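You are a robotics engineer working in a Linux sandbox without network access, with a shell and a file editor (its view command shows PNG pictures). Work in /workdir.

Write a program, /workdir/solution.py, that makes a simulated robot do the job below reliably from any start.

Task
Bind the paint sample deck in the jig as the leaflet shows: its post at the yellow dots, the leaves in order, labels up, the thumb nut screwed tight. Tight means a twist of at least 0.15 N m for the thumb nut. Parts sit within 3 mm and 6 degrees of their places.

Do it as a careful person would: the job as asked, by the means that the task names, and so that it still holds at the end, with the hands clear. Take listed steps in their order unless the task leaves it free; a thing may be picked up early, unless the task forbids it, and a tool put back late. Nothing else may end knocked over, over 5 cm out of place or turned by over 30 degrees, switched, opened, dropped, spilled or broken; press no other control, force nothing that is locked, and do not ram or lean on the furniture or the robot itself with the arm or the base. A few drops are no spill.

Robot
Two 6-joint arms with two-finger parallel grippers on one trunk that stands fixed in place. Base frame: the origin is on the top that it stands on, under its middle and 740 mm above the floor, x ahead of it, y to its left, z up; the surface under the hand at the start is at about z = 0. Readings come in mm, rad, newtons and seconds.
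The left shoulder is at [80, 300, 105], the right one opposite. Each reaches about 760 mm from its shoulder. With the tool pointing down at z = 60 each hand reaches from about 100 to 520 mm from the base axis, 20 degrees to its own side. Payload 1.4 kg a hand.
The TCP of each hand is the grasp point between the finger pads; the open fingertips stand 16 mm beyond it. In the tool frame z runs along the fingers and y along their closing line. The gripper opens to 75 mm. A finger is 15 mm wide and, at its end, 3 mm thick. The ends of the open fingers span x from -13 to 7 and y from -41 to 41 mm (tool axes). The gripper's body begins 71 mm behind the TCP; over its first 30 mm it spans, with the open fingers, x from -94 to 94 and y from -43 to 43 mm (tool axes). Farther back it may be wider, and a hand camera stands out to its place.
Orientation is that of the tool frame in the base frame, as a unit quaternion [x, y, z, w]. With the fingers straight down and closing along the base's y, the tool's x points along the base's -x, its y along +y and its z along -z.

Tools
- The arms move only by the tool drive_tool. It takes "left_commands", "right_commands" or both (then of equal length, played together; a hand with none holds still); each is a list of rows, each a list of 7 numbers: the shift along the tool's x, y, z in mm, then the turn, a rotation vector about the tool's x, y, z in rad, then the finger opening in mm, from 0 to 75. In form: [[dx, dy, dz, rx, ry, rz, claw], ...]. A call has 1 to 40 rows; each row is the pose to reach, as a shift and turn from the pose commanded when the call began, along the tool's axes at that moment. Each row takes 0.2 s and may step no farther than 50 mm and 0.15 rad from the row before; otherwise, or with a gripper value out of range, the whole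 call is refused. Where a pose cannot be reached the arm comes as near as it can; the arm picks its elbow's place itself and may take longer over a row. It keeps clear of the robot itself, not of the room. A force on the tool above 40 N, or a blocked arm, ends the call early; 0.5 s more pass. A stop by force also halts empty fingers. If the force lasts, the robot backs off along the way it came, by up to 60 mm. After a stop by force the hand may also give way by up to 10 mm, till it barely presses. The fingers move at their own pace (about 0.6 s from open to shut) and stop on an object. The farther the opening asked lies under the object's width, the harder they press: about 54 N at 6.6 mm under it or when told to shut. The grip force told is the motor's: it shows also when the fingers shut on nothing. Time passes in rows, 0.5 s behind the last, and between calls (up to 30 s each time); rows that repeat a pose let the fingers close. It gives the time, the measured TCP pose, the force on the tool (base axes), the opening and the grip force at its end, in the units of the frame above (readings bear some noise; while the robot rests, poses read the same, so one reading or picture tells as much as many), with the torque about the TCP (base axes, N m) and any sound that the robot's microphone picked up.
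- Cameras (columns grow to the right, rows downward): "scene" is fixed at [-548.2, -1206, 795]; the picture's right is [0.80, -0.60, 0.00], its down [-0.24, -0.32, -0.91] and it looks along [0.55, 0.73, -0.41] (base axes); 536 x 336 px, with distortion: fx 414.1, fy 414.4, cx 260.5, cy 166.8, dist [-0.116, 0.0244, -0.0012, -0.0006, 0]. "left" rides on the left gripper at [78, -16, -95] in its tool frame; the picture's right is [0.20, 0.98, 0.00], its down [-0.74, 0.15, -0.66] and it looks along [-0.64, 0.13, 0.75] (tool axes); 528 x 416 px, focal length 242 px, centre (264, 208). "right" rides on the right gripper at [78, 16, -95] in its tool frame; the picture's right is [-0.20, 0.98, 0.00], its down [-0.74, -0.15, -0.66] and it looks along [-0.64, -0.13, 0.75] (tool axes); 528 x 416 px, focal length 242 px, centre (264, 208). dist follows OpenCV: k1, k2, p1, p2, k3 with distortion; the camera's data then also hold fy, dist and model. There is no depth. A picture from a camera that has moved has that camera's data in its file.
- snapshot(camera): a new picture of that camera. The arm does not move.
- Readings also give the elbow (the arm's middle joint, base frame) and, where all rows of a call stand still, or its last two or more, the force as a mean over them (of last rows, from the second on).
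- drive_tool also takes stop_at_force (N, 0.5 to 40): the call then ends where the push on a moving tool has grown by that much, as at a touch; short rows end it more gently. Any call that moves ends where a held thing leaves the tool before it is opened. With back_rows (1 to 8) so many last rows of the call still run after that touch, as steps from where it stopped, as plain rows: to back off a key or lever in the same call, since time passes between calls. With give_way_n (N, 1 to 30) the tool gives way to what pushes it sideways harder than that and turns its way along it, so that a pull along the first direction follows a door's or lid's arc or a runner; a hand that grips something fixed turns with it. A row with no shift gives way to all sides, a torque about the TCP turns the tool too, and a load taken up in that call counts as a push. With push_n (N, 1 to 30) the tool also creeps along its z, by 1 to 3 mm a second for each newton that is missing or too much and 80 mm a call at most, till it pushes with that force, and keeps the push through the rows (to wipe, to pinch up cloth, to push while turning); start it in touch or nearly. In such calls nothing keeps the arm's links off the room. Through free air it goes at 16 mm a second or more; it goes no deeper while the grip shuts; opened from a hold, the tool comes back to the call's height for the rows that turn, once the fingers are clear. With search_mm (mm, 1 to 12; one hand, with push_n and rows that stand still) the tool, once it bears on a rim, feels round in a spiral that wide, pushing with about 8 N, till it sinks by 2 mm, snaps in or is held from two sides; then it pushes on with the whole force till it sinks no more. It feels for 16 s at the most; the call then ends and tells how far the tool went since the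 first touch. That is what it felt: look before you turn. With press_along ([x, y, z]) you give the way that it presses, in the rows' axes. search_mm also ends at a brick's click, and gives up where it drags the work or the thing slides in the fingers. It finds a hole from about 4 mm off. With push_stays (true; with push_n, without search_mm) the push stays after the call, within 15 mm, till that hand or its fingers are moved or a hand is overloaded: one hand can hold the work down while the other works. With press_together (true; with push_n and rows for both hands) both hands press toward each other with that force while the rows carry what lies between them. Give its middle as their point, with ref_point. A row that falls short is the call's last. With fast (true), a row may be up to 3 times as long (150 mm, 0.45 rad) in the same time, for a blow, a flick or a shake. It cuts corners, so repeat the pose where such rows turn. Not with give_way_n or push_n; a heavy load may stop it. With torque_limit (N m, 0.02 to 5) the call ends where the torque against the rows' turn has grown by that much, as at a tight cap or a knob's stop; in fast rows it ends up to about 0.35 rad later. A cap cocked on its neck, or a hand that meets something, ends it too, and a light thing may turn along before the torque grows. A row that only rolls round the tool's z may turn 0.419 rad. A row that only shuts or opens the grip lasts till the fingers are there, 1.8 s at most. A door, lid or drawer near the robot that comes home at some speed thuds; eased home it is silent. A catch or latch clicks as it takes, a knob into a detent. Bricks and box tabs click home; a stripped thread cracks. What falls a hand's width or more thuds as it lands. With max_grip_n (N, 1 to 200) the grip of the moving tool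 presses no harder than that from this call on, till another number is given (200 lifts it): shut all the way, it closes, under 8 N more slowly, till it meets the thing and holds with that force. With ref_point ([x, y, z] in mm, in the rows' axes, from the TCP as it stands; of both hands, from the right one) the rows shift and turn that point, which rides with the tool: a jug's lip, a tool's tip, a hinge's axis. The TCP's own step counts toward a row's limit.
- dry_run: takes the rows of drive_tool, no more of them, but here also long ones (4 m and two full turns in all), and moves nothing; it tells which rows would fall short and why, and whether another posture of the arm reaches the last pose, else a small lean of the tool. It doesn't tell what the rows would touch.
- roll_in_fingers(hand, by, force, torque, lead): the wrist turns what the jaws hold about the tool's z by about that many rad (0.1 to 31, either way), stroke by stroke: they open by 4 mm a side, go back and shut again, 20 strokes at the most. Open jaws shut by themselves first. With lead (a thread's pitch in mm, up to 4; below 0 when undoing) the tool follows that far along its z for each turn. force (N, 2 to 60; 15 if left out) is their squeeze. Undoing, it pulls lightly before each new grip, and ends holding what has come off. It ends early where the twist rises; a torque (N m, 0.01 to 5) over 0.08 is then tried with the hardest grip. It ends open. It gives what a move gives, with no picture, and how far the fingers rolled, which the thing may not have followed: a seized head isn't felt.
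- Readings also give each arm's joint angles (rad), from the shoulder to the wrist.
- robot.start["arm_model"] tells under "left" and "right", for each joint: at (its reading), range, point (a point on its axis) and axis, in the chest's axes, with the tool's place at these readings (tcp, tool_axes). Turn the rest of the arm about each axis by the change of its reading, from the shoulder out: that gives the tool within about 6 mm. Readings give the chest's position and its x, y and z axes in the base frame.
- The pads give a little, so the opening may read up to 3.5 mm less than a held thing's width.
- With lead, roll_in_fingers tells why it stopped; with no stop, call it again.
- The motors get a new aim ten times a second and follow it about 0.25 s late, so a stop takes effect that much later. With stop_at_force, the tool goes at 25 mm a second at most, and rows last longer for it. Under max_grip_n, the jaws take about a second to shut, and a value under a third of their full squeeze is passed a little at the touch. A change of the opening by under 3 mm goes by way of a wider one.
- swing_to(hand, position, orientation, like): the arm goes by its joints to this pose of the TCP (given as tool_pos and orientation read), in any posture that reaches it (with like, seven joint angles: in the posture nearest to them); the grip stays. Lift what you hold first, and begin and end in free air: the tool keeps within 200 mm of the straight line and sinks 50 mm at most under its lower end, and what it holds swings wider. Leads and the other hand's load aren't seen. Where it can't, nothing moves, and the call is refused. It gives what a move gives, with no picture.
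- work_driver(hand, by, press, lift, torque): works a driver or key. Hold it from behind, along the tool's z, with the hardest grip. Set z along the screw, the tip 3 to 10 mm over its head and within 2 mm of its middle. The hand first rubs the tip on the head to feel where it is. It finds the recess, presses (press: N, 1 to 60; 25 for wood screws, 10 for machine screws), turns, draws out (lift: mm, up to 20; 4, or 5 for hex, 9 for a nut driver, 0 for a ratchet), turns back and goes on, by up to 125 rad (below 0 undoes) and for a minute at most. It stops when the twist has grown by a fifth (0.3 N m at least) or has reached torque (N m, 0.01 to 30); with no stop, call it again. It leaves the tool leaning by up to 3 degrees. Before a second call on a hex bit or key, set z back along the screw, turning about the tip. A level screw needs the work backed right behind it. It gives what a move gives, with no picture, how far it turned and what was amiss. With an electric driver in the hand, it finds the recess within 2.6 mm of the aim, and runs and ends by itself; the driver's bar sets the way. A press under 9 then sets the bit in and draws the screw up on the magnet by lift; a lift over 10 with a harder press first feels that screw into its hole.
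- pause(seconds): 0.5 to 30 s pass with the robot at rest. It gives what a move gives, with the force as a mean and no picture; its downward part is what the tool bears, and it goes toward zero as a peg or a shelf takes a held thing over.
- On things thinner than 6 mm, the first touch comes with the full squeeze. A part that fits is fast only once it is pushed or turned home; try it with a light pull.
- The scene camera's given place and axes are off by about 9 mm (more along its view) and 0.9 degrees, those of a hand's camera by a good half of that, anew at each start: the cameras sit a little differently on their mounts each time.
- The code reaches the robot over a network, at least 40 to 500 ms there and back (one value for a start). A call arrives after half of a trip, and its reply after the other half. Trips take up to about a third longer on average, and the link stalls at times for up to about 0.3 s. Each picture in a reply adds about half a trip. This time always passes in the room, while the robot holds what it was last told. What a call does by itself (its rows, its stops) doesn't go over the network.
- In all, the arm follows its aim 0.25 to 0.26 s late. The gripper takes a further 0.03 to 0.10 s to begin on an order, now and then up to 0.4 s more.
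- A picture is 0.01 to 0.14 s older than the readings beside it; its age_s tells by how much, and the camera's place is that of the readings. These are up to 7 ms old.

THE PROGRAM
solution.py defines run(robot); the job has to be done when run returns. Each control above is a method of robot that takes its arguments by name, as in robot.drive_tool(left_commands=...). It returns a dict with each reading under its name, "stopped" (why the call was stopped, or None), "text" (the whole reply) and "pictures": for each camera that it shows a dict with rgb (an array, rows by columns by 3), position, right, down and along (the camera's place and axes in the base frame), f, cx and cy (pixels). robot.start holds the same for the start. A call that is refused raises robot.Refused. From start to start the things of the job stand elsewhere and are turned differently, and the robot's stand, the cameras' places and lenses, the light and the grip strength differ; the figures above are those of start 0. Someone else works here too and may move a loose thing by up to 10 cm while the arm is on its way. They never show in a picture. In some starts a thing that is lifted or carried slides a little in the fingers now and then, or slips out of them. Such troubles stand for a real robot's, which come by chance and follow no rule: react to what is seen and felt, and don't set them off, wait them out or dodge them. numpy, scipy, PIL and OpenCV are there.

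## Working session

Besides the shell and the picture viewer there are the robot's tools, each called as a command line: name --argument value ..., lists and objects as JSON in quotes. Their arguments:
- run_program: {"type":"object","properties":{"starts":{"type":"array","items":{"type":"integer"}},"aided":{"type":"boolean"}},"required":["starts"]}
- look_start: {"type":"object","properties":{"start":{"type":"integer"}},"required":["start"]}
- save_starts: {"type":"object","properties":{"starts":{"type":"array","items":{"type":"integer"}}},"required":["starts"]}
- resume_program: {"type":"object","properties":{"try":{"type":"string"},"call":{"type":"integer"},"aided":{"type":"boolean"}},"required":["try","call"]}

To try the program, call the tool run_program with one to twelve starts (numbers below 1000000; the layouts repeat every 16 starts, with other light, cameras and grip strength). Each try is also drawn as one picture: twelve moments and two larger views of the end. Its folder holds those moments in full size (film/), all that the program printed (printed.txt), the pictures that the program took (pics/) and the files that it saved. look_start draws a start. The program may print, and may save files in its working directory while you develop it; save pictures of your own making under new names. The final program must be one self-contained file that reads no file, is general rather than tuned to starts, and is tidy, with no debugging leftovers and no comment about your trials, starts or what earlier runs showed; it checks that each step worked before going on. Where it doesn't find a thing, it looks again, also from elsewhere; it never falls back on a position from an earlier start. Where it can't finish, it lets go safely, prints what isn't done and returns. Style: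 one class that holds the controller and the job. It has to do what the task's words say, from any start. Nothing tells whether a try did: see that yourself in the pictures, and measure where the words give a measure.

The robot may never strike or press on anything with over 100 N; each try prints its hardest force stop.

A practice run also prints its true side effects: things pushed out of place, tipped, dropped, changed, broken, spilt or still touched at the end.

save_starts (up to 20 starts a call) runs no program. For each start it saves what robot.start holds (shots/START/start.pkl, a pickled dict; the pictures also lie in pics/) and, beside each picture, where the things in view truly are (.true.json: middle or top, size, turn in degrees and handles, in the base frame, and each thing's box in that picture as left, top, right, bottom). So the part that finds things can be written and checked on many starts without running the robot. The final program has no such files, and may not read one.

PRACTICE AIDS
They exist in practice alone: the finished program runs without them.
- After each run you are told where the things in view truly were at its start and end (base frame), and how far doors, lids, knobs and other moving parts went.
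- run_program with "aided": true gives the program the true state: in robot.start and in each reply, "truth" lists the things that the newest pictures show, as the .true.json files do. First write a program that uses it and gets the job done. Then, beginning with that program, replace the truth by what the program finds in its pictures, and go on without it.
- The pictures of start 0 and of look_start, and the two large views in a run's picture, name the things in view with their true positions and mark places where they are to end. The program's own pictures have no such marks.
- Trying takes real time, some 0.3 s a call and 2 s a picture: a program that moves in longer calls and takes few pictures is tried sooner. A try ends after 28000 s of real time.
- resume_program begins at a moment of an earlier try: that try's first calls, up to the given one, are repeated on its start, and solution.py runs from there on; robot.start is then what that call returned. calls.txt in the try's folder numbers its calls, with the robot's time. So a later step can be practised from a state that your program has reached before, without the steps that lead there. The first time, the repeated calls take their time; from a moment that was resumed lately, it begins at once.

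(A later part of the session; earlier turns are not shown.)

```bash
cd /workdir && cat src/50_arm.py src/60_see.py
```

```text
# ---------------------------------------------------------------- the controller and the job

OPEN, GAP, SQUEEZE, FIRM = 75.0, 19.0, 25.0, 50.0
PILOT, PRESS, TWIST, STEPS = 3.0, 6.0, 0.3, 30
SIDE = [-1.0, -60]
TIP, PAD = np.array([1.6, 0.0, 16.0]), np.array([1.6, 0.0, 11.0])
MARGIN, LEAST_BEND = 2 * DEG, 25 * DEG
FRICTION = np.array([0.24, 0.6, 0.5, 0.32, 0.32, 0.31]) * DEG
SCATTER = np.array([0.08, 0.15, 0.15, 0.15, 0.1, 0.1]) * DEG
PLAY_WIDTH = 0.15 * DEG
SHIFTED = np.array([2.0, 2.0, 2.0, DEG, DEG, 1.5 * DEG])
LYING = np.array([5.0, 5.0, 8.0, 7 * DEG, 7 * DEG, 8 * DEG])
LEVEL = np.array([1.0, 1.0, 0.05, 0.01, 0.01, 1.0])
FLOOR = np.array([0.15, 0.15, 0.25, 0.15 * DEG, 0.15 * DEG, 0.08 * DEG])

# What the filter holds of each arm, with its first guess and uncertainty: joint offsets, sag, gear play,
# an error that changes from place to place, the arm's place on the trunk and the camera's on its mount.
LOCAL = np.array([0.06, 0.09, 0.09, 0.12, 0.12, 0.12]) * DEG
ARM_GUESS = np.r_[np.zeros(6), np.array([0, -0.3, -0.1, -0.2, -0.7, 0, -0.12, -0.02, -0.02, -0.02, -0.02, 0]) * DEG, np.zeros(18)]
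ARM_SPREAD = np.r_[np.array([0.7, 0.7, 0.7, 3, 3, 3]) * DEG, np.full(6, 0.5 * DEG), np.full(6, 0.07 * DEG), LOCAL,
                   4.0, 4.0, 4.0, np.full(3, 0.3 * DEG), 4.0, 4.0, 7.0, np.full(3, 0.45 * DEG)]


# Places from which to look over the table: the arm, the tool's x, y, z and its heading in degrees.
LOOKOUTS = [(0, 230, 255, 170, -10), (1, 330, -190, 170, 10), (1, 190, -220, 150, 10), (1, 460, -200, 150, 10),
            (1, 230, -290, 150, -85), (1, 180, -190, 150, 100), (1, 250, -60, 160, 30), (0, 260, 90, 160, -20),
            (0, 250, 400, 160, 20), (0, 170, 150, 150, -80), (0, 200, 300, 150, 85)]


def in_work_area(points):
    """Whether points lie over the table, short of the leaflet."""
    return (np.abs(points[..., :2] - (360, 70)) < (320, 470)).all(-1) & ~(points[..., :2] > (465, -80)).all(-1)


def require(condition, trouble):
    if not condition:
        raise RuntimeError(trouble)


class DeckBinder:
    def __init__(self, robot):
        self.robot = robot
        self.state, self.spread = np.zeros(0), np.zeros((0, 0))
        self.arms = [self.make_arm(name) for name in ("left", "right")]
        self.things = [self.make_thing(*entry) for entry in THINGS]
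        self.jig, self.post, *self.parts = self.things
        self.back, *_, self.front, self.washer, self.nut = self.parts
        self.stack, self.due, self.tub_x = [], self.back, 222.0
        self.random, self.readings = np.random.default_rng(0), None
        self.take_readings(robot.start)
        for arm in self.arms:
            arm.lever = forward(arm, arm.rest)[1][:3]

    def make_slots(self, guess, sigma):
        first = len(self.state)
        self.state = np.r_[self.state, guess]
        self.spread = np.diag(np.r_[np.diag(self.spread), np.square(sigma)])
        return np.arange(first, len(self.state))

    def make_arm(self, name):
        start = self.robot.start
        model, picture = start["arm_model"][name], start["pictures"][name]
        chest = pose(start["chest position"], np.transpose(start["chest axes"]))
        real = length(np.array(model["axis"])) > 0.5
        low, high = np.array(model["range"])[real].T
        low[2] = max(low[2], LEAST_BEND)

        def frame(place, axes):
            return pose(place, Rotation.from_matrix(np.transpose(axes)).as_matrix())

        camera = frame(picture["position"], [picture[axis] for axis in ("right", "down", "along")])
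        rest = np.array(model["at"])[real]
        return SimpleNamespace(
            name=name, rest=rest, low=low, high=high, point=carry(chest, np.array(model["point"])[real]),
            axis=unit(np.array(model["axis"])[real]) @ chest[:3, :3].T, home=chest @ frame(model["tcp"], model["tool_axes"]),
            mount=inverse(self.read_pose(start, name)) @ camera, slots=self.make_slots(ARM_GUESS, ARM_SPREAD),
            q=rest, lag=np.zeros(6), side=np.zeros(6), band=np.array([-FRICTION, FRICTION]),
            aim=OPEN, width=OPEN, span=0.0, held=None, source=None, bias=ORIGIN, lead=0.0, view=None, calibrated=False)

    def make_thing(self, name, shape, probes):
        return SimpleNamespace(name=name, shape=shape, probes=probes, round=shape is WASHER or shape is NUT,
                               width={"washer": 22.0, "thumb nut": 26.0}.get(name, 46.0), height=13.0 if shape is NUT else THICK,
                               base=None, parent=None, last=None, sought=set(), rounds=0, tries=0, slots=self.make_slots(np.zeros(6), np.zeros(6)))

    # ------------------------------------------------------------ readings and motion

    @staticmethod
    def read_pose(reply, name):
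        return pose(reply[name + "_tool_pos"], Rotation.from_quat(reply[name + "_orientation"]).as_matrix())

    @staticmethod
    def fell_short(reply):
        return bool(reply["stopped"]) or "out of reach" in reply["text"]

    def take_readings(self, reply):
        self.readings = reply
        for arm in self.arms:
            q = solve(arm, self.read_pose(reply, arm.name), arm.q, -8 * DEG)
            moved = q - arm.q
            arm.q, arm.lag, arm.width = q, arm.lag - moved, reply[arm.name + "_width"]
            if np.abs(moved).max() > 0.04 * DEG:
                arm.side = np.clip(arm.side + moved / PLAY_WIDTH, -1, 1)
                keep, local = np.exp(-length(moved) / (25 * DEG)), arm.slots[18:24]
                self.state[local] *= keep
                self.spread[local] *= keep
                self.spread[:, local] *= keep
                self.spread[local, local] += (1 - keep ** 2) * LOCAL ** 2
        return reply

    def tool(self, arm, state=None, q=None):
        """Where the tool truly is at these joint readings. The joints' offsets cost little in place at the rest pose."""
        q = arm.q if q is None else q
        offset, sag, play, local, stand = (self.state if state is None else state)[arm.slots[:30]].reshape(5, 6)
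        error = offset + sag * forward(arm, q)[1][2] / 300 + play * arm.side + local
        axes = turn(stand[3:])
        shift = stand[:3] - arm.lever @ offset + arm.home[:3, 3] - axes @ arm.home[:3, 3]
        return pose(shift, axes) @ forward(arm, q + error)[0]

    def posture(self, arm, goal, seed=None, margin=MARGIN):
        """The joint readings that truly put the tool at a pose. Both they and the true angles keep within the limits."""
        q = solve(arm, goal, seed, margin)
        goal = forward(arm, q)[0]
        for _ in range(2):
            q = solve(arm, goal @ inverse(self.tool(arm, q=q)) @ forward(arm, q)[0], q, margin)
        return q

    def reaches(self, arm, *goals, margin=MARGIN):
        misses = (step_of(inverse(goal) @ self.tool(arm, q=self.posture(arm, goal, margin=margin))) for goal in goals)
        return all(length(miss[:3]) < 1.5 and length(miss[3:]) < 0.3 * DEG for miss in misses)

    @staticmethod
    def loads(arm, q):
        """How much more than usual each joint's friction is: the shoulder's grows with the reach."""
        return np.array([1, 0.1 + abs(forward(arm, q)[1][2, 1]) / 320, 1, 1, 1, 1])

    def follow(self, arm, postures, width=None, touching=False, **options):
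        """Moves through the postures, each joint's command leading by what its friction takes."""
        arm.aim = arm.aim if width is None else width
        start, q, lag, commands = arm.q, arm.q, arm.lag, []
        for goal in postures:
            moving, band = np.abs(goal - q) > 0.03 * DEG, arm.band * self.loads(arm, goal)
            lag = np.where(moving, np.where(goal > q, band[1], band[0]), (lag + band.mean(0)) / 2)
            q = np.where(moving, goal, q)
            commands.append(np.clip(q + lag, arm.low + 1e-3, arm.high - 1e-3))
        reply = self.send(arm, commands, **options)
        if not touching and len(postures) <= 3 and not self.fell_short(reply):
            for row, asked in enumerate((q < start, q > start)):
                arm.band[row] += 0.3 * asked * np.clip(arm.lag / self.loads(arm, q) - arm.band[row], -FRICTION, FRICTION)
        return reply

    def send(self, arm, commands, **options):
        """Sends commanded postures as rows, in as few calls as the limits on rows allow."""
        while True:
            back, rows, last = inverse(forward(arm, arm.q + arm.lag)[0]), [], np.zeros(6)
            for command in commands[:40]:
                step = step_of(back @ forward(arm, command)[0])
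                if length(step[3:]) > 2.4:
                    break
                n = int(max(length(step[:3] - last[:3]) / 48, length(step[3:] - last[3:]) / 0.146)) + 1
                if len(rows) + n > 40:
                    break
                rows += [[*map(float, last + (step - last) * (i + 1) / n), float(arm.aim)] for i in range(n)]
                last, reached, commands = step, command, commands[1:]
            arm.lag = reached - arm.q
            reply = self.drive(arm, rows, **options)
            if arm.held and arm.width < arm.span - 5:
                self.lose(arm.held, "slipped out of the fingers")
            if self.fell_short(reply) or not commands:
                return reply

    def drive(self, arm, rows, **options):
        reply = self.take_readings(self.robot.drive_tool(**{arm.name + "_commands": rows}, **options))
        if self.fell_short(reply):
            for each in self.arms:
                self.resume(each)
        return reply

    def resume(self, arm):
        """Commands the pose at which an arm stands, since a stop leaves the commands of both arms unknown."""
        place, axes, joints = (self.readings[arm.name + key] for key in ("_tool_pos", "_orientation", "_joint angles"))
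        arm.lag = np.zeros(6)
        with contextlib.suppress(self.robot.Refused):
            self.take_readings(self.robot.swing_to(hand=arm.name, position=place, orientation=axes, like=joints))

    def line(self, arm, start, goal, q, stride=25.0):
        """Postures along a straight line of the tool."""
        step = step_of(inverse(start) @ goal)
        n = int(max(length(step[:3]) / stride, length(step[3:]) / (0.004 * stride))) + 1
        postures = []
        for i in range(1, n + 1):
            q = self.posture(arm, start @ nudge(step * i / n), q, MARGIN / 3)
            postures.append(q)
        return postures

    def slide(self, arm, goal, stride=25.0, **options):
        return self.follow(arm, self.line(arm, self.tool(arm), goal, arm.q, stride), **options)

    def arc(self, arm, first, last):
        """Postures from one to another by the joints, without a dip between them."""
        J = forward(arm, (first + last) / 2)[1]
        n = int(max(length(J[:3] @ (last - first)) / 38, length(J[3:] @ (last - first)) / 0.125, np.abs(last - first).max() / 0.14)) + 1
        z_first, z_last = (forward(arm, q)[0][2, 3] for q in (first, last))
        postures = []
        for share in np.r_[np.arange(1, n) / n, 1 - 0.3 / n, 1.0]:
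            q = first + share * (last - first)
            T = forward(arm, q)[0]
            postures.append(solve(arm, raised(T, z_first + share * (z_last - z_first) - T[2, 3]), q, MARGIN / 2))
        return postures

    def intrusion(self, points):
        """How far points reach into the room that is left to the leaflet ahead, and to the tub on the right."""
        x, y, z = points.T
        return np.array([np.minimum(y + 105, x - 385 - 0.5 * z).max(), np.min([x - self.tub_x, -330 - y, 100 - z], axis=0).max()])

    def route(self, arm, goal, height=82.0):
        """Postures that lift hand and load to a height, go over to the goal and down to it. A wide swing is drawn in."""
        start, points = self.tool(arm), hand_points(arm.width if arm.held else OPEN)
        if arm.held:
            points = np.r_[points, carry(inverse(self.in_hand(arm)), arm.held.shape.point)]
        above_start, above_goal = (raised(T, max(0.0, height - carry(T, points)[:, 2].min())) for T in (start, goal))
        allowed = np.maximum(self.intrusion(carry(above_start, points)), self.intrusion(carry(above_goal, points))).clip(0) + 5

        def excess(way):
            return max(0.0, *((self.intrusion(carry(self.tool(arm, q=q), points)) - allowed).max() for q in way))

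        postures = [arm.q] + (self.line(arm, start, above_start, arm.q) if above_start[2, 3] > start[2, 3] + 3 else [])
        first, last = postures[-1], self.posture(arm, above_goal)
        way = self.arc(arm, first, last)
        halfway = forward(arm, way[len(way) // 2])[0]
        for share in (1.0, 0.85, 0.7, 0.55):
            if excess(way) > 0:
                halfway[:2, 3] = share * (start + goal)[:2, 3] / 2 + (1 - share) * arm.point[0, :2]
                middle = solve(arm, halfway, (first + last) / 2, MARGIN)
                way = min(way, self.arc(arm, first, middle) + self.arc(arm, middle, last), key=excess)
        if above_goal[2, 3] > goal[2, 3]:
            way += self.line(arm, above_goal, goal, last, 15.0)
        return postures[1:] + way

    def travel(self, arm, goal, height=82.0, **options):
        postures = self.route(arm, goal, height)
        reply = self.follow(arm, postures, **options)
        require(not self.fell_short(reply) or np.abs(arm.q - postures[-1]).max() < 3 * DEG, f"the {arm.name} arm's way is blocked")

    def point_rates(self, arm, point):
        """How each joint moves a point of the tool and turns the tool."""
        T, J = forward(arm, arm.q)
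        return np.vstack([J[:3] + np.cross(J[3:].T, T[:3, :3] @ point).T, J[3:]])

    def sink_way(self, arm, point):
        """How the shoulder moves a point of the tool for each millimetre that it lifts it."""
        rate = self.point_rates(arm, point)[:3, 1]
        return rate / rate[2]

    def sink(self, arm, point, depth):
        """Lowers a point of the tool by the shoulder alone, while their friction holds the other joints still."""
        step = -depth / self.point_rates(arm, point)[2, 1] * np.eye(6)[1]
        self.follow(arm, [arm.q + share * step for share in np.linspace(0, 1, int(abs(depth) / 2) + 3)[1:]], touching=True)

    def settle(self, arm, goal, point, across, down, angle, tries):
        """Brings a point of the tool onto its goal in small steps, moving only the joints that are worth it.

        Its miss across is taken along the way that it would sink.
        """
        scale = np.diag(1 / np.array([across, across, down, angle, angle, angle]))
        scale[:2, 2] = -self.sink_way(arm, point)[:2] / across
        for _ in range(tries):
            T, J = self.tool(arm), scale @ self.point_rates(arm, point)
            miss = scale @ np.r_[carry(goal, point) - carry(T, point), turn_of(goal[:3, :3] @ T[:3, :3].T)]
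            if max(length(miss[:2]), abs(miss[2]), length(miss[3:])) < 1:
                return
            plans = []
            for used in itertools.product((0, 1), repeat=6):
                step = np.linalg.solve((J * used).T @ (J * used) + np.eye(6) / (3 * DEG) ** 2, (J * used).T @ miss)
                step = np.clip(arm.q + step, arm.low + MARGIN / 3, arm.high - MARGIN / 3) - arm.q
                doubt = SCATTER * used * np.where(step * arm.side < 0, 1.5, 1.0)
                plans.append((((J @ step - miss) ** 2).sum() + 0.25 * ((J * doubt) ** 2).sum(), step))
            step = min(plans, key=lambda plan: plan[0])[1]
            if np.abs(step).max() < 0.03 * DEG:
                return
            play = self.state[arm.slots[12:18]] * (np.sign(step) - arm.side) * (step != 0)
            self.follow(arm, [arm.q + step - play] * 2)
    # ------------------------------------------------------------ what is known of things

    def placed(self, thing, state=None):
        """A thing's pose in the base frame; it rides with its parent, a hand or the jig."""
        state = self.state if state is None else state
        return self.frame_of(thing.parent, state) @ thing.base @ nudge(state[thing.slots])

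    def frame_of(self, parent, state=None):
        if parent is None:
            return np.eye(4)
        return self.placed(parent, state) if parent is self.jig else self.tool(parent, state)

    def camera(self, arm, state=None):
        state = self.state if state is None else state
        return self.tool(arm, state) @ arm.mount @ nudge(state[arm.slots[30:]])

    def assume(self, thing, T, sigma, parent=None):
        """Forgets what was known of a thing and takes it to be at a pose, give or take sigma."""
        thing.base, thing.parent = inverse(self.frame_of(parent)) @ T, parent
        self.state[thing.slots] = self.spread[thing.slots] = self.spread[:, thing.slots] = 0
        self.loosen(thing, sigma)

    def loosen(self, thing, sigma):
        self.spread[thing.slots, thing.slots] += np.square(sigma)

    def linearise(self, predict, slots, state):
        T = predict(state)
        rates, back = np.zeros((6, len(state))), inverse(T)
        for i in slots:
            rates[:, i] = step_of(back @ predict(state + 1e-5 * (np.arange(len(state)) == i))) / 1e-5
        return T, rates

    def learn(self, predict, slots, fit, floor, limit=np.inf):
        """Kalman update with a fitted pose, unless its surprise exceeds the limit. Tells whether it was made."""
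        soften = np.linalg.inv(np.eye(6) + fit.curvature * np.square(floor))
        curvature, slope = soften @ fit.curvature, soften @ fit.slope
        state = self.state
        for _ in range(3):
            T, rates = self.linearise(predict, slots, state)
            miss = step_of(inverse(T) @ fit.pose) + rates @ (state - self.state)
            relief = np.linalg.inv(np.eye(6) + curvature @ rates @ self.spread @ rates.T)
            pull = relief @ (curvature @ miss - slope)
            state = self.state + self.spread @ rates.T @ pull
        if pull @ (miss - np.linalg.solve(curvature + 1e-3 * np.eye(6), slope)) > limit:
            return False
        link = self.spread @ rates.T
        self.state, self.spread = state, self.spread - link @ relief @ curvature @ link.T
        self.spread = (self.spread + self.spread.T) / 2
        return True

    # ------------------------------------------------------------ looking

    def picture(self, arm, reply=None):
        reply = reply or self.robot.snapshot(camera=arm.name)
        view = make_view(reply["pictures"][arm.name])
        view.arm, arm.view = arm, view
        if not arm.calibrated and arm.width > OPEN - 2:
            arm.calibrated = self.calibrate_mount(arm, view)
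        to_camera = inverse(self.camera(arm))
        view.blocked = silhouette(view, hand_shape(arm.width), to_camera @ self.tool(arm), 3)
        red, _, blue = np.median(view.rgb[view.blocked > 0], axis=0) + 1  # the grey hand tells the colour cast
        view.rgb = view.rgb * np.float32((red / blue) ** np.array([-0.4, 0.0, 0.4]))
        load = silhouette(view, arm.held.shape, to_camera @ self.placed(arm.held), 2) if arm.held else 0
        view.past_load = masked(view, view.blocked | load)
        return view

    def calibrate_mount(self, arm, view):
        """Learns how the camera sits on the gripper from the outline of the open fingers."""
        def predict(state):
            return inverse(self.camera(arm, state)) @ self.tool(arm, state)

        shape = hand_shape(arm.width)
        T, rates = self.linearise(predict, arm.slots[30:], self.state)
        spread, best = rates @ self.spread @ rates.T, None
        for attempt in range(40):
            start = T @ nudge(self.random.multivariate_normal(np.zeros(6), spread) * min(attempt, 1.3))
            fit = fit_edges(view, shape, start, spread, 20, lambda T: finger_edges(view, shape, T))
            if fit and (best is None or fit.quality > best.quality):
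                best = fit
            if best and best.quality > 0.8:
                break
        return bool(best) and best.quality > 0.6 and self.learn(predict, arm.slots[30:], best, FLOOR)
```

```bash
cd /workdir && cat src/62_track.py src/70_find.py src/72_plan.py
```

```text
    def fit_thing(self, view, thing, start, spread, coarse, reach=5):
        """Fits a thing's edges near a pose, if wanted its colours first. Gives the fit only where both agree."""
        to_camera = inverse(self.camera(view.arm))
        others = [(other.shape, to_camera @ self.placed(other)) for other in (self.jig, self.due)
                  if other is not thing and other.base is not None and (other is self.jig or other.parent)]

        def select(T):
            return visible_edges(view, thing.shape, T, others)

        plain, probes = view if thing is view.arm.held else view.past_load, thing.probes
        if thing is self.jig:
            probes = [(colour, weight, points[~hidden_by(thing.shape, points, inverse(start)[:3, 3])]) for colour, weight, points in probes]
            probes = [probe for probe in probes if len(probe[2]) > 2]
        if coarse:
            start = colour_fit(plain, probes, start, spread, self.random)
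        fit = fit_edges(view, thing.shape, start, spread, reach, select)
        if fit is None:
            return None
        (score,), (shown,) = colour_score(plain, probes, fit.pose[None])
        fit.colour, fit.shown = score / max(shown, 0.05), shown
        tilt = tilt_of(inverse(to_camera) @ fit.pose)
        aslant = thing.round * (min(1.0, abs(np.sin(2 * tilt)) / 0.55) ** 2 + 0.1 * tilt)
        fit.merit = (fit.quality - 0.3) * fit.colour * np.sqrt(shown) * (1 - 0.25 * aslant)
        return fit if fit.quality > 0.5 and shown > 0.1 and (fit.colour > 0.2 or (thing.round and fit.quality > 0.75)) else None

    def relative(self, view, thing):
        """A thing's pose before the camera as a function of the filter's state, and the slots that this depends on."""
        slots = np.unique(np.r_[view.arm.slots, thing.slots, thing.parent.slots if thing.parent else []]).astype(int)
        return (lambda state: inverse(self.camera(view.arm, state)) @ self.placed(thing, state)), slots

    def best_fit(self, view, thing, T, spread, best=None):
        """Fits a thing in ever wider ways, until a fit is good."""
        tries = (0.3, False, 5), (1.0, True, 5), (1.0, False, 10), (1.0, True, 5), (2.0, False, 16), (2.0, True, 5)
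        for slack, coarse, reach in tries[:1 if thing is self.post else None]:
            if best and best.quality > 0.75:
                break
            fit = self.fit_thing(view, thing, T, spread + np.diag(np.square(slack * SHIFTED)), coarse, reach)
            if fit and (best is None or fit.quality > best.quality + 0.03):
                best = fit
        return best

    def track(self, view, thing):
        """Finds a thing in the picture near where it is expected, and learns from that."""
        predict, slots = self.relative(view, thing)
        if colour_score(view, thing.probes, predict(self.state)[None])[1][0] < 0.2:
            return None
        T, rates = self.linearise(predict, slots, self.state)
        best = self.best_fit(view, thing, T, rates @ self.spread @ rates.T)
        if thing is self.post:
            return best if best and best.quality > 0.7 and self.learn(predict, slots, best, FLOOR, 16) else None
        if best and not self.learn(predict, slots, best, FLOOR, 25):
            if thing is self.jig and view.arm.held:  # too little of it shows to believe in a jump
                return None
            self.loosen(thing, 3 * (SHIFTED * LEVEL if thing is self.jig else SHIFTED))
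            self.learn(predict, slots, best, FLOOR)
        return best

    def search(self, view, thing, poses, spread, variants):
        """Sound fits of a thing, the best first, from variants of the likeliest of many poses."""
        to_camera, fits = inverse(self.camera(view.arm)), []
        score = colour_score(view if thing is view.arm.held else view.past_load, thing.probes, to_camera @ poses)[0]
        for _ in range(4):
            i = score.argmax()
            if score[i] < 0.2:
                break
            fits += [self.fit_thing(view, thing, to_camera @ poses[i] @ variant, spread, True) for variant in variants]
            score[length(poses[:, :3, 3] - poses[i, :3, 3]) < (15 if thing.round else 30)] = -1
        fits = sorted((fit for fit in fits if fit and fit.colour > 0.35), key=lambda fit: -fit.merit)
        fits = [self.best_fit(view, thing, fit.pose, spread, fit) for fit in fits[:4]]
        least = (1.2 if thing.round or thing is self.back else 1.45) - 0.1 * min(thing.rounds, 2)
        return sorted((fit for fit in fits if fit.quality > 0.6 and fit.quality + fit.colour > least), key=lambda fit: -fit.merit)

    def spot(self, view, thing):
        """Seeks a thing anywhere on the table in this picture. The nut, and a part that was lost, may lie aslant."""
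        colour, _, points = thing.probes[0]
        v, u = np.nonzero(cv2.blur(likeness(view.past_load, colour), (3, 3)) > 0.5)
        camera, height = self.camera(view.arm), 0.0 if thing is self.jig else 16.0
        rays = np.c_[(np.c_[u, v] - view.centre) / view.f, np.ones(len(u))] @ camera[:3, :3].T
        rays /= np.minimum(rays[:, 2:], -1e-3)
        ways = rays * (height + points[0, 2] - camera[2, 3])
        near = np.flatnonzero((length(ways) < (350 if thing.round else 480)) & in_work_area(camera[:3, 3] + ways))
        if len(near) < 25:
            return False
        n, lost = 2500 if thing.round else 8000, thing.last is not None and thing is not self.jig
        aslant = lost * (self.random.random(n) < 0.7)
        axes = Rotation.from_rotvec(np.outer(self.random.uniform(-np.pi, np.pi, n), UP)) * Rotation.from_rotvec(
            self.random.normal(size=(n, 3)) * np.outer(aslant * (not thing.round), (20 * DEG, 10 * DEG, 0)))
        heights = height + points[0, 2] + aslant * self.random.uniform(-12, 50, n)
        poses = np.tile(np.eye(4), (n, 1, 1))
        poses[:, :3, :3] = axes.as_matrix()
        poses[:, :3, 3] = camera[:3, 3] + rays[self.random.choice(near, n)] * (heights - camera[2, 3])[:, None] - axes.apply(
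            points[self.random.integers(len(points), size=n)])
        variants = [np.eye(4), flat(0, 0, 0, 0 if thing.round else np.pi)]
        if thing is self.nut or (lost and thing.round):
            variants += [toppled(axis, 35 * DEG) for axis in ring(0, 0, 0, 1, 6)]
        if thing is self.nut and lost:
            variants += [toppled(axis, 90 * DEG) for axis in ring(0, 0, 0, 1, 10)] + [toppled((1, 0, 0), np.pi)]
        sigma = LYING * LEVEL if thing is self.jig else LYING * (1, 1, 1, 2, 2, 1) if lost and not thing.round else LYING
        for fit in self.search(view, thing, poses, np.diag(np.square(sigma + SHIFTED * 2)), variants):
            T = camera @ fit.pose
            face_up = unit(fit.pose[:3, 3]) @ fit.pose[:3, 2] < -0.35 and tilt_of(T) < 58 * DEG
            if (face_up or (thing is self.nut and lost)) and in_work_area(T[:3, 3]) and -25 < T[2, 3] < 90:
                mark, shown = colour_score(view.past_load, thing.probes[-1:], fit.pose[None])
                marked = mark > -0.7 * shown - 0.01 and (thing.rounds or shown > 0.45 * abs(thing.probes[-1][1]))
                lean = 1 + 1.5 * (lost or thing is self.nut)
                self.assume(thing, raised(at_rest(T), height - T[2, 3]), sigma * (3, 3, 1 + 2 * lost, lean, lean, 1))
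                if fit.shown > 0.6 and marked and self.learn(*self.relative(view, thing), fit, FLOOR, 25):
                    return True
                thing.base = None
                break
        return False

    def regain(self, view, thing):
        """Seeks the held part where it may have slid or swung to in the fingers."""
        T, pivot = self.placed(thing), pose(carry(self.in_hand(view.arm), PAD))
        sigma = np.array([6, 6, 6, 8 * DEG, 15 * DEG, (70 if view.arm.span < 10 else 8) * DEG])
        poses = scatter(T @ pivot, np.diag(np.square(sigma)), 6000, self.random)[0] @ inverse(pivot)
        for fit in self.search(view, thing, poses, np.diag(np.square(3 * SHIFTED)), [np.eye(4)]):
            found = self.camera(view.arm) @ fit.pose
            if distance_to(thing.shape, carry(inverse(found) @ self.tool(view.arm), [PAD]))[0] < 12:
                self.assume(thing, found, 3 * SHIFTED, view.arm)
                self.learn(*self.relative(view, thing), fit, FLOOR)
                print("  REGAINED", (step_of(inverse(T) @ found) / (1, 1, 1, DEG, DEG, DEG)).round())  # DEV
                return fit
        return None

    def lose(self, thing, trouble):
        """Gives up what was believed of a thing's place, and the step in hand with it."""
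        thing.last, thing.sought = thing.last if thing.base is None else self.placed(thing)[:3, 3], set()
        for part in self.parts:
            if part is thing or (part.parent is thing and part not in self.stack):
                part.base = part.parent = None
        for arm in self.arms:
            arm.held = None if arm.held is thing else arm.held
        thing.base = None
        raise RuntimeError(f"the {thing.name} {trouble}")

    def confirm(self, arm, thing):
        """Looks at a part before it is gripped. Tells whether it lies as believed, or else was found anew near by."""
        view = self.picture(arm)
        fit = self.track(view, thing)
        turned = fit and thing is self.nut and self.best_fit(view, thing, fit.pose @ toppled((1, 0, 0), np.pi), np.diag(SHIFTED ** 2))
        least = (0.6 if thing in (self.back, self.washer) else 0.85) - 0.05 * thing.tries
        if fit and fit.quality > max(least, turned.quality - 0.03 if turned else 0):
            return True
        thing.last = self.placed(thing)[:3, 3]
        if not self.spot(view, thing):
            self.lose(thing, "isn't where it was")
        return False

    def lookout(self, arm, x, y, z, heading):
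        """The most upright tool pose that the arm reaches at this place, if any."""
        axis = np.cross(unit((x, y, 0) - arm.point[0] * (1, 1, 0)), UP)
        poses = (pose((x, y, z), turn(axis * lean * DEG)) @ pointing_down(0, 0, 0, heading * DEG) for lean in range(0, 61, 5))
        return next((T for T in poses if self.intrusion(carry(T, hand_points(OPEN))).max() < 0 and self.reaches(
            arm, T, margin=4 * DEG)), None)

    def park(self, arm):
        """Sends an arm back to its own side, clear of everything. Tells whether it had to move."""
        x, y, z = self.tool(arm)[:3, 3]
        away = y / arm.point[0, 1] < 0.8 or x > 330 or z < 90
        if away:
            self.travel(arm, pointing_down(250, arm.point[0, 1], 130), 95)
        return away

    def make_room(self, arm):
        return self.park(self.arms[arm is self.arms[0]])

    def survey(self, place, stray):
        """Looks for all that isn't yet in the jig from one place, or from somewhere near it."""
        arm = self.arms[place[0]]
        goal = self.lookout(arm, *place[1:] + stray * self.random.uniform(-1, 1, 4) * (40, 40, 15, 25))
        for thing in self.things:
            thing.sought.add(place)
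        if goal is None:
            return
        if goal[1, 3] / arm.point[0, 1] < 0.6:
            self.make_room(arm)
        self.travel(arm, goal, 105, width=None if arm.held else OPEN)
        view = self.picture(arm)
        for thing in (self.jig, *self.parts):
            if thing.parent is None:
                (self.spot if thing.base is None else self.track)(view, thing)

    def find(self, thing):
        """Looks round the table until the thing's place is known, first near where it was last."""
        places = LOOKOUTS if thing.last is None else sorted(LOOKOUTS, key=lambda place: length(
            thing.last[:2] - carry(flat(*place[1:4], place[4] * DEG), (30, 0, 0))[:2]))
        for place in places:
            if thing.base is None and place not in thing.sought:
                self.survey(place, thing.rounds > 0)
        thing.sought, thing.rounds = set(), thing.rounds + 1 if thing.base is None else 0
        require(thing.base is not None, f"the {thing.name} isn't to be seen")

    # ------------------------------------------------------------ planning

    def seat(self, thing):
        """The pose at which a part belongs."""
        jig, height = self.placed(self.jig), JIG_BED + THICK * len(self.stack) + thing.height
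        if thing is self.back:
            return jig @ flat(0, 0, height)
        x, y, _ = (inverse(jig) @ self.placed(self.post))[:3, 3]
        return jig @ flat(x, y, height) if thing.round else jig @ flat(x, y, height, y / 115) @ flat(-POST_X, 0, 0)

    def offset(self, thing):
        """How far from their places a part's hole and its other end are, in the jig's axes."""
        points = np.array([(x * (not thing.round), 0, -thing.height) for x in (POST_X, -POST_X)])
        return carry(inverse(self.seat(thing)) @ self.placed(thing), points) - points

    def sits(self, thing):
        """Whether a part lies in its place; the nut may still be at the start of the thread."""
        off = self.offset(thing)
        if thing is self.nut:
            return length(off[0, :2]) < 8 and -3 < off[0, 2] < 8.7 and tilt_of(self.placed(thing)) < 14 * DEG
        if off[:, 2].max() > (1.5 if thing is self.back else 4.0 if thing.round else 2.5) + 0.4 * thing.tries:
            return False
        return (length(off / (2.5, 2.5, 4.5)) < (1, 1.4)).all()

    def entry(self):
        """How far the post stands out of the stack."""
        return POST_HEIGHT - THICK * (len(self.stack) - 1)

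    def threaded(self, thing):
        """Whether a leaf, the front cover or the washer is on the post, and about in line with the jig."""
        if thing in (self.back, self.nut):
            return False
        hole, end = self.offset(thing)
        return length(hole[:2]) < 2.5 and -5 < hole[2] < self.entry() - 4 and length(end[:2]) < 4

    def facing(self, arm, thing, T, grip, lead=0.0):
        """The tool's pose that holds a part at a pose; round parts are turned as suits the arm."""
        if not thing.round:
            return T @ grip
        dx, dy = T[:2, 3] - arm.point[0, :2]
        return T @ flat(0, 0, 0, np.arctan2(dy, dx) + lead + np.pi - heading_of(T @ grip)) @ grip

    @staticmethod
    def span(thing, grip):
        """How wide a part is where it is gripped: the back cover may be taken by its post."""
        return 6.0 if carry(grip, TIP)[2] > 10 else thing.width

    def grips(self, thing, T, awkward=False):
        """The arms and the tool poses (in its frame) with which to hold a part that lies at a pose, best first.

        For a part that lies awkwardly there are more, in an order that varies from try to try.
        """
        rises, steepest = (0, 2.7)[:1 + awkward], 170 if awkward and thing is self.nut else 35
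        if thing.round:
            holds = [(0, (-6 if thing is self.nut else 0.5) + rise, heading + np.arctan2(T[2, 1], T[2, 0]) / DEG, rise / 2)
                     for rise in rises for heading in range(0, 360, 20)]
        else:
            holds = [(x, rise, heading, rise / 2 + abs(x - 18) / 30) for rise in rises for heading in (0, 180)
                     for x in (18, 34, 0, -20, -40, 52, -56, 70, -70)[:None if awkward else 1]]
        if thing is self.back:
            holds += [(POST_X, 25, heading, np.cos(heading * DEG) ** 2 - 1.5) for heading in range(0, 360, 20)]
        inward, hand, options = unit((self.placed(self.jig) - T)[:2, 3]), hand_points(thing.width + GAP)[::5], []
        for arm, (x, z, heading, cost), pitch in itertools.product(self.arms, holds, range(-steepest * awkward, steepest + 1, 5)):
            grip = pointing_down(x, 0, z, heading * DEG, pitch * DEG) @ pose(-PAD)
            tool = T @ grip
            stretch, body, camera = length(carry(tool, [ORIGIN, -90 * UP, arm.mount[:3, 3]])[:, :2] - arm.point[0, :2])
            if stretch < 620 and tool[1, 3] / arm.point[0, 1] > -0.5 and tool[2, 2] < -0.7:
                cost += stretch / 100 + abs(pitch - 9) / 10 + 8 * abs(tool[2, 1]) + tool[:2, 0] @ inward
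                cost += self.intrusion(carry(tool, hand)).clip(0).sum() / 15 + (max(0, 145 - body) + max(0, 88 - camera)) / 5
                options.append((cost + awkward * thing.tries * self.random.random(), arm, grip))
        return [option[1:] for option in sorted(options, key=lambda option: option[0])]

    def obstacles(self, thing):
        return [other for other in (self.jig, *self.parts[len(self.stack):]) if other.base is not None and other is not thing]

    def gap(self, points, thing):
        """How near points come to any thing but this one."""
        return min(distance_to(other.shape, carry(inverse(self.placed(other)), points)).min() for other in self.obstacles(thing))

    def can_take(self, arm, thing, T, grip, margin, opening=GAP, room=1.0):
        """Whether the arm reaches a part at a pose with a grip, the hand keeping off the table and other things."""
        tool = T @ grip
        wide, shut = (carry(tool, hand_points(self.span(thing, grip) + extra)) for extra in (opening, -6))
        if wide[:, 2].min() < -6 or self.intrusion(wide)[1] > 6 * (1 - room) or self.gap(wide, thing) < room or self.gap(shut, thing) < room - 1.5:
            return False
        return self.reaches(arm, tool, raised(tool, 25), margin=margin)

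    def keeps_clear(self, arm, tool):
        """Whether the arm gets to a tool pose without meeting the robot itself."""
        back, worst = inverse(forward(arm, arm.q + arm.lag)[0]), pose(4 * unit(arm.point[0] - 200 * UP - tool[:3, 3])) @ tool
        rows = [[*map(float, step_of(back @ forward(arm, q)[0])), OPEN] for q in self.route(arm, worst)[::-2][::-1]]
        text = self.robot.dry_run(**{arm.name + "_commands": rows[-40:]})["text"]
        if "every row" not in text: print("  dry", text[text.find("("):][:90])  # DEV
        return self.keeps_clear(arm, tool) if "other arm" in text and self.make_room(arm) else "would meet" not in text

    def can_seat(self, arm, thing, grip, margin):
        """Whether the arm brings a part into its place with this grip, the fingers passing the jig's guides."""
        tool = self.facing(arm, thing, self.seat(thing), grip)
        hand = carry(inverse(self.placed(self.jig)) @ raised(tool, 4), hand_points(self.span(thing, grip) + GAP - 4))
        return distance_to(self.jig.shape, hand).min() > 0 and self.reaches(
            arm, tool, raised(tool, 42 - THICK * len(self.stack)), margin=margin)

    def sweep(self, arm, grip):
        """The leads between which an arm can turn the nut on the post with this grip."""
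        ends = []
        for step in (10 * DEG, -10 * DEG):
            lead = 0.0
            while abs(lead) < 105 * DEG and self.reaches(
                    arm, self.facing(arm, self.nut, raised(self.seat(self.nut), 10), grip, lead + step), margin=3 * DEG):
                lead += step
            ends.append(lead)
        return ends

    def direct_grips(self, thing, T, margin):
        """The arms and grips that bring a part from a pose straight into the jig."""
        return ((arm, grip, GAP) for arm, grip in self.grips(thing, T)
                if self.can_seat(arm, thing, grip, margin) and self.can_take(arm, thing, T, grip, margin))

    def any_grips(self, thing, T):
        """The arms, grips and openings with which a part can be taken: first for the way into the jig, then ever tighter."""
        if thing.tries % 4 < 3:
            yield from self.direct_grips(thing, T, 5 * DEG)
            yield from self.direct_grips(thing, T, 3 * DEG)
        grips = dict(enumerate(self.grips(thing, T, True)))
        for margin, opening, room in ((5, GAP, 1.0), (3, 11.0, 1.0), (2, 11.0, -1.0), (2, 9.0, -2.5), (1, 9.0, -5.0)):
            for i, (arm, grip) in list(grips.items()):
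                if self.can_take(arm, thing, T, grip, margin * DEG, opening, room):
                    yield *grips.pop(i), opening

    def plan(self, thing):
        T = self.placed(thing)
        if T[1, 3] < -335 and T[0, 3] < 260:  # the tub can't begin where a part lies
            self.tub_x = max(self.tub_x, T[0, 3] + 25)
        return next((option for option in self.any_grips(thing, T) if self.keeps_clear(option[0], T @ option[1])),
                    None) or self.lose(thing, "is out of reach")

    def stage(self, arm, thing):
        """The tool's pose at a free place on the table, if may be one from which the held part can go into the jig."""
        grip, ahead, hand, free = self.in_hand(arm), heading_of(self.placed(self.jig)), hand_points(arm.span + GAP), []
        if thing.round:  # it rights itself when it's put down aslant; a nut that was upside down first comes to lie on its side
            pitch = np.arctan2(-grip[2, 0], -grip[2, 2])
            grip = grip @ pose(PAD, turn((0, pitch - np.clip(pitch / 2 + 5 * DEG, -42 * DEG, 42 * DEG), 0))) @ pose(-PAD)
        outline = ring(0, 0, 0, 30) if thing.round else np.r_[border(80, 30), grid((-10, 45, 4), (-45, 45))]
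        places = [flat(x, y, thing.height, ahead + heading * DEG) for x in range(170, 351, 30) for y in range(-80, 81, 20)
                  for heading in ((0, -80, 80) if thing.round else range(-180, 180, 30))]
        for T in sorted(places, key=lambda T: length(T[:2, 3] - (250, -30)) + 40 * abs(wrap(heading_of(T) - ahead))):
            points, tool = carry(T, outline), self.facing(arm, thing, T, grip, heading_of(T) - ahead)
            if (np.abs(points[:, :2] - (265, -10)) < (140, 112)).all() and self.gap(np.r_[points + 3 * UP, carry(tool, hand)], thing) > 8 \
                    and self.reaches(arm, tool, raised(tool, 20), margin=3 * DEG):
                if any(self.direct_grips(thing, T, 5 * DEG)):
                    return tool
                free.append(tool)
                if len(free) > 25:
                    break
        return free[0] if free else arm.source
```

```bash
cd /workdir && ls old/src_032 && sed -n '/def wind/,/# -.*the job/p' old/src_032/74_hand.py; cat tails/log.py tails/j3.py tails/m1.py mkresume.py build.py
```

```text
10_geom.py
20_shapes.py
30_view.py
40_things.py
50_arm.py
60_see.py
62_track.py
70_find.py
72_plan.py
74_hand.py
    def wind(self, arm, grip, last, height, press=0.0, **options):
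        """Swings the tool round the post to a lead, as for a nut at a height over its seat. Gives the twist on the wrist.

        Joints that hardly move get no lead for their friction, and the command lies lower by press, so that the deck stays down.
        """
        first, place, postures = self.lead_of(arm), raised(self.seat(self.nut), height), [arm.q]
        for lead in np.linspace(first, last, int(abs(last - first) / (8 * DEG)) + 2)[1:]:
            postures.append(self.posture(arm, self.facing(arm, self.nut, place, grip, lead), postures[-1], MARGIN / 3))
        band = arm.band * self.loads(arm, arm.q)
        lags = band.mean(0) + 0.4 * (band[1] - band[0]) * np.tanh(np.diff(postures, axis=0) / (0.5 * DEG))
        lags[:, 1] -= press / self.point_rates(arm, TIP)[2, 1]
        reply = self.send(arm, list(np.clip(postures[1:] + lags, arm.low + 1e-3, arm.high - 1e-3)), **options)
        return reply[arm.name + "_wrist_torque"] @ forward(arm, arm.q)[0][:3, 2]

    def tighten(self):
        """Turns the nut down stroke by stroke, until it lies on the washer and withstands the twist."""
        nut, opening = self.nut, self.nut.width + GAP - 4
        grips = [pointing_down(0, 0, -10, 0, pitch * DEG) @ pose(-TIP * UP) for pitch in (0, 3, 6, 10, 15, 20, 25, 30)]
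        (first, last), arm, grip = max(((self.sweep(arm, grip), arm, grip) for grip in grips for arm in self.arms),
                                       key=lambda option: option[0][0] - option[0][1] + tilt_of(option[2]))
        print("  tighten", arm.name, first / DEG, last / DEG, round(180 - tilt_of(grip) / DEG))  # DEV
        require(first - last > 30 * DEG, "the thumb nut can't be turned where it is")

        def goal(height):
            return self.facing(arm, nut, raised(self.seat(nut), height), grip, first)

        self.make_room(arm)
        self.travel(arm, goal(28), width=opening)
        self.loosen(self.jig, SHIFTED * LEVEL)
        if not self.watch(arm, "above")[1]:
            self.lose(self.jig, "isn't where it was")
        self.slide(arm, goal(max(self.offset(nut)[0, 2], 0.0)), 4)
        idle = []
        for _ in range(int(9 * 2 * np.pi / (first - last))):
            self.loosen(nut, 0.5 * SHIFTED)
            if not self.watch(arm, "stroke")[0] or not self.sits(nut):
                self.lose(nut, "isn't on the post")
            height = max(self.offset(nut)[0, 2], 0.0)
            self.settle(arm, goal(height), TIP * UP, 1.2, 2.0, 2 * DEG, 3)
            self.fingers(arm, 0, FIRM if height < 3.5 else SQUEEZE)
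            require(abs(arm.width - nut.width + 2) < 3.5, "the thumb nut didn't come between the fingers")
            twist = -self.wind(arm, grip, first - 10 * DEG, height, PRESS) - max(idle, default=0.15) if height < 3.5 else 0.0
            print("      width", arm.width, "twist", round(twist, 2), "idle", np.round(idle[-1:], 2))  # DEV
            if twist < 0.8 * TWIST:
                self.wind(arm, grip, last, height, PRESS, torque_limit=float(np.clip(TWIST - twist, 0.15, TWIST)))
            self.fingers(arm, opening)
            if twist >= 0.8 * TWIST:
                self.slide(arm, raised(self.tool(arm), 45), 8)
                self.watch(arm, "tight")  # DEV
                return self.accept(nut)
            idle.append(abs(self.wind(arm, grip, first, height)))
        raise RuntimeError("the thumb nut doesn't get tight")

    # ------------------------------------------------------------ the job
import pickle as _pk, traceback as _tb, time as _time
np.set_printoptions(precision=2,suppress=True,linewidth=200)
class Logger:
    def __init__(s,r):
        s.r=r; s._l={}; s.start=r.start; s.Refused=r.Refused; s.f=open('log.pkl','wb'); s.n=0; s.t=r.start.get('time_s',0); s.truth={}; s.put('start',{},r.start)
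    def put(s,name,kw,rep):
        d=dict(rep)
        if d.get('pictures'): d['pictures']={c:{**p,'rgb':cv2.imencode('.png',np.ascontiguousarray(p['rgb']),[cv2.IMWRITE_PNG_COMPRESSION,1])[1].tobytes()} for c,p in d['pictures'].items()}
        s.t=d.get('time_s',s.t); s.last={**getattr(s,'_l',{}),**rep} if name!='start' else dict(rep); s._l=s.last
        tr=d.get('truth') or []
        for t in (tr['things'] if isinstance(tr,dict) else tr): s.truth[t['name']]=t
        _pk.dump((name,kw,d),s.f); s.f.flush()
    def __getattr__(s,name):
        def call(**kw):
            try: rep=getattr(s.r,name)(**kw)
            except s.Refused as e:
                s.put(name,kw,{'refused':str(e)}); print('REFUSED',name,str(e)[:200]); raise
            s.n+=1; s.put(name,kw,rep)
            if s.n>2000: raise KeyError('ABORT')
            if rep.get('stopped'): print('  #%d STOP'%s.n,name,str(rep['stopped'])[:160])
            return rep
        return call
import builtins as _bi, base64 as _b64
_dev=open('dev.txt','w')
def print(*a,**k): _bi.print(*a,file=_dev,flush=True)
def say(*a): print(*a); _bi.print(*a)
def restore(R,blob):
    b=DeckBinder.__new__(DeckBinder); b.__dict__.update(_pk.loads(_b64.b64decode(blob))); b.robot=R
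    for t,(n,shape,probes) in zip(b.things,THINGS):
        if t is not b.jig: t.shape,t.probes=shape,probes
    return b
def _report(b,tag,fits):
    th=b.due; e=step_of(inverse(b.seat(th))@b.placed(th)); o=b.offset(th)
    entry=JIG_STOP-JIG_BED if th is b.back else POST_HEIGHT-THICK*(len(b.stack)-1)
    t=getattr(b.robot,'truth',{}).get({'washer':'black washer'}.get(th.name,th.name.replace(' leaf',' sample leaf')))
    print('   ',b.robot.n,tag,' '.join('%d/%d/%d'%(len(f.index),f.quality*100,f.colour*100) if f else '-' for f in fits),(o[0]-(0,0,entry*(tag in('aside','over','low','aim','sunk','up')))).round(1),(e[3:5] if th.round else e[3:])/DEG//.1*.1,*((t['centre'],t['yaw']) if t else ()))
DeckBinder.report=_report
_add=DeckBinder.add
def _add2(b,thing):
    print(thing.name,'call',b.robot.n,'t',round(b.robot.t),'cpu',round(_time.process_time()))
    return _add(b,thing)
DeckBinder.add=_add2
def run(robot):
    R=Logger(robot)
    try: DeckBinder(R).bind()
    except Exception: say(_tb.format_exc()[-900:])
    print('END call',R.n,'t',round(R.t),'cpu',round(_time.process_time()))
def _state(R):
    t=R.truth; return ' | '.join('%s %s %d'%(k[:3],' '.join(str(int(v)) for v in t[k]['centre']),t[k]['yaw']) for k in ('back cover','front cover','thumb nut'))
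def run(robot):
    global PRESS
    R=Logger(robot); b=restore(R,BLOB); b.front=b.parts[-3]; b.readings=robot.start; arm=b.arms[0]
    w0=b.wind
    def wind(arm,grip,last,height,press=0.0,*a,**k):
        m=w0(arm,grip,last,height,press,*a,**k); print('        wind',round(last/DEG),press,'M',round(-m,2),'z',R.last['left_tool_pos'][2],_state(R)); return m
    b.wind=wind; b.report=lambda *a:None
    grip=pointing_down(0,0,-10,0,0)@pose(-TIP*UP)
    for press,side,h in [(6,-1,-60),(10,-1,-60),(6,-1,-85),(10,-1,-85),(10,1,30),(10,-1,30)]*3:
        PRESS=press; SIDE[:]=side,h; print('CYCLE',press,side,h,R.n)
        try:
            for _ in range(4):
                if b.nut not in b.stack: b.find(b.jig); b.find(b.nut); b.tighten(); print('   after',_state(R))
            print('RESULT',press,side,h,_state(R)); b.stack.pop()
            b.expect_post(carry(b.placed(b.jig),(POST_X,0,0)))
            b.slide(arm,b.facing(arm,b.nut,raised(b.seat(b.nut),1),grip,110*DEG),4)
            w0(arm,grip,-10*DEG,1); b.fingers(arm,0,FIRM); w0(arm,grip,110*DEG,1,12,torque_limit=.9); b.slide(arm,b.tool(arm)); b.fingers(arm,41); print('   undone',_state(R))
        except Exception: say(_tb.format_exc()[-100:])
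from lab import *
import base64
b,L=replay(sys.argv[1],int(sys.argv[2]))
d=dict(b.__dict__); d.pop('robot')
for a in b.arms: a.view=None
for t in b.things[1:]: t.shape=t.probes=None
print([t.name for t in b.stack],[a.held and a.held.name for a in b.arms])
open('tails/blob.py','w').write('BLOB=%r\n'%base64.b64encode(pickle.dumps(d)))
import sys,glob
"""build.py [tail files]: concatenates src/*.py (and dev tails) to solution.py"""
s=''.join(open(f).read() for f in sorted(glob.glob('/workdir/src/*.py')))
for f in sys.argv[1:]: s+='\n'+open(f).read()
open('/workdir/solution.py','w').write(s); compile(s,'s','exec'); print(len(s.splitlines()),'lines')
```

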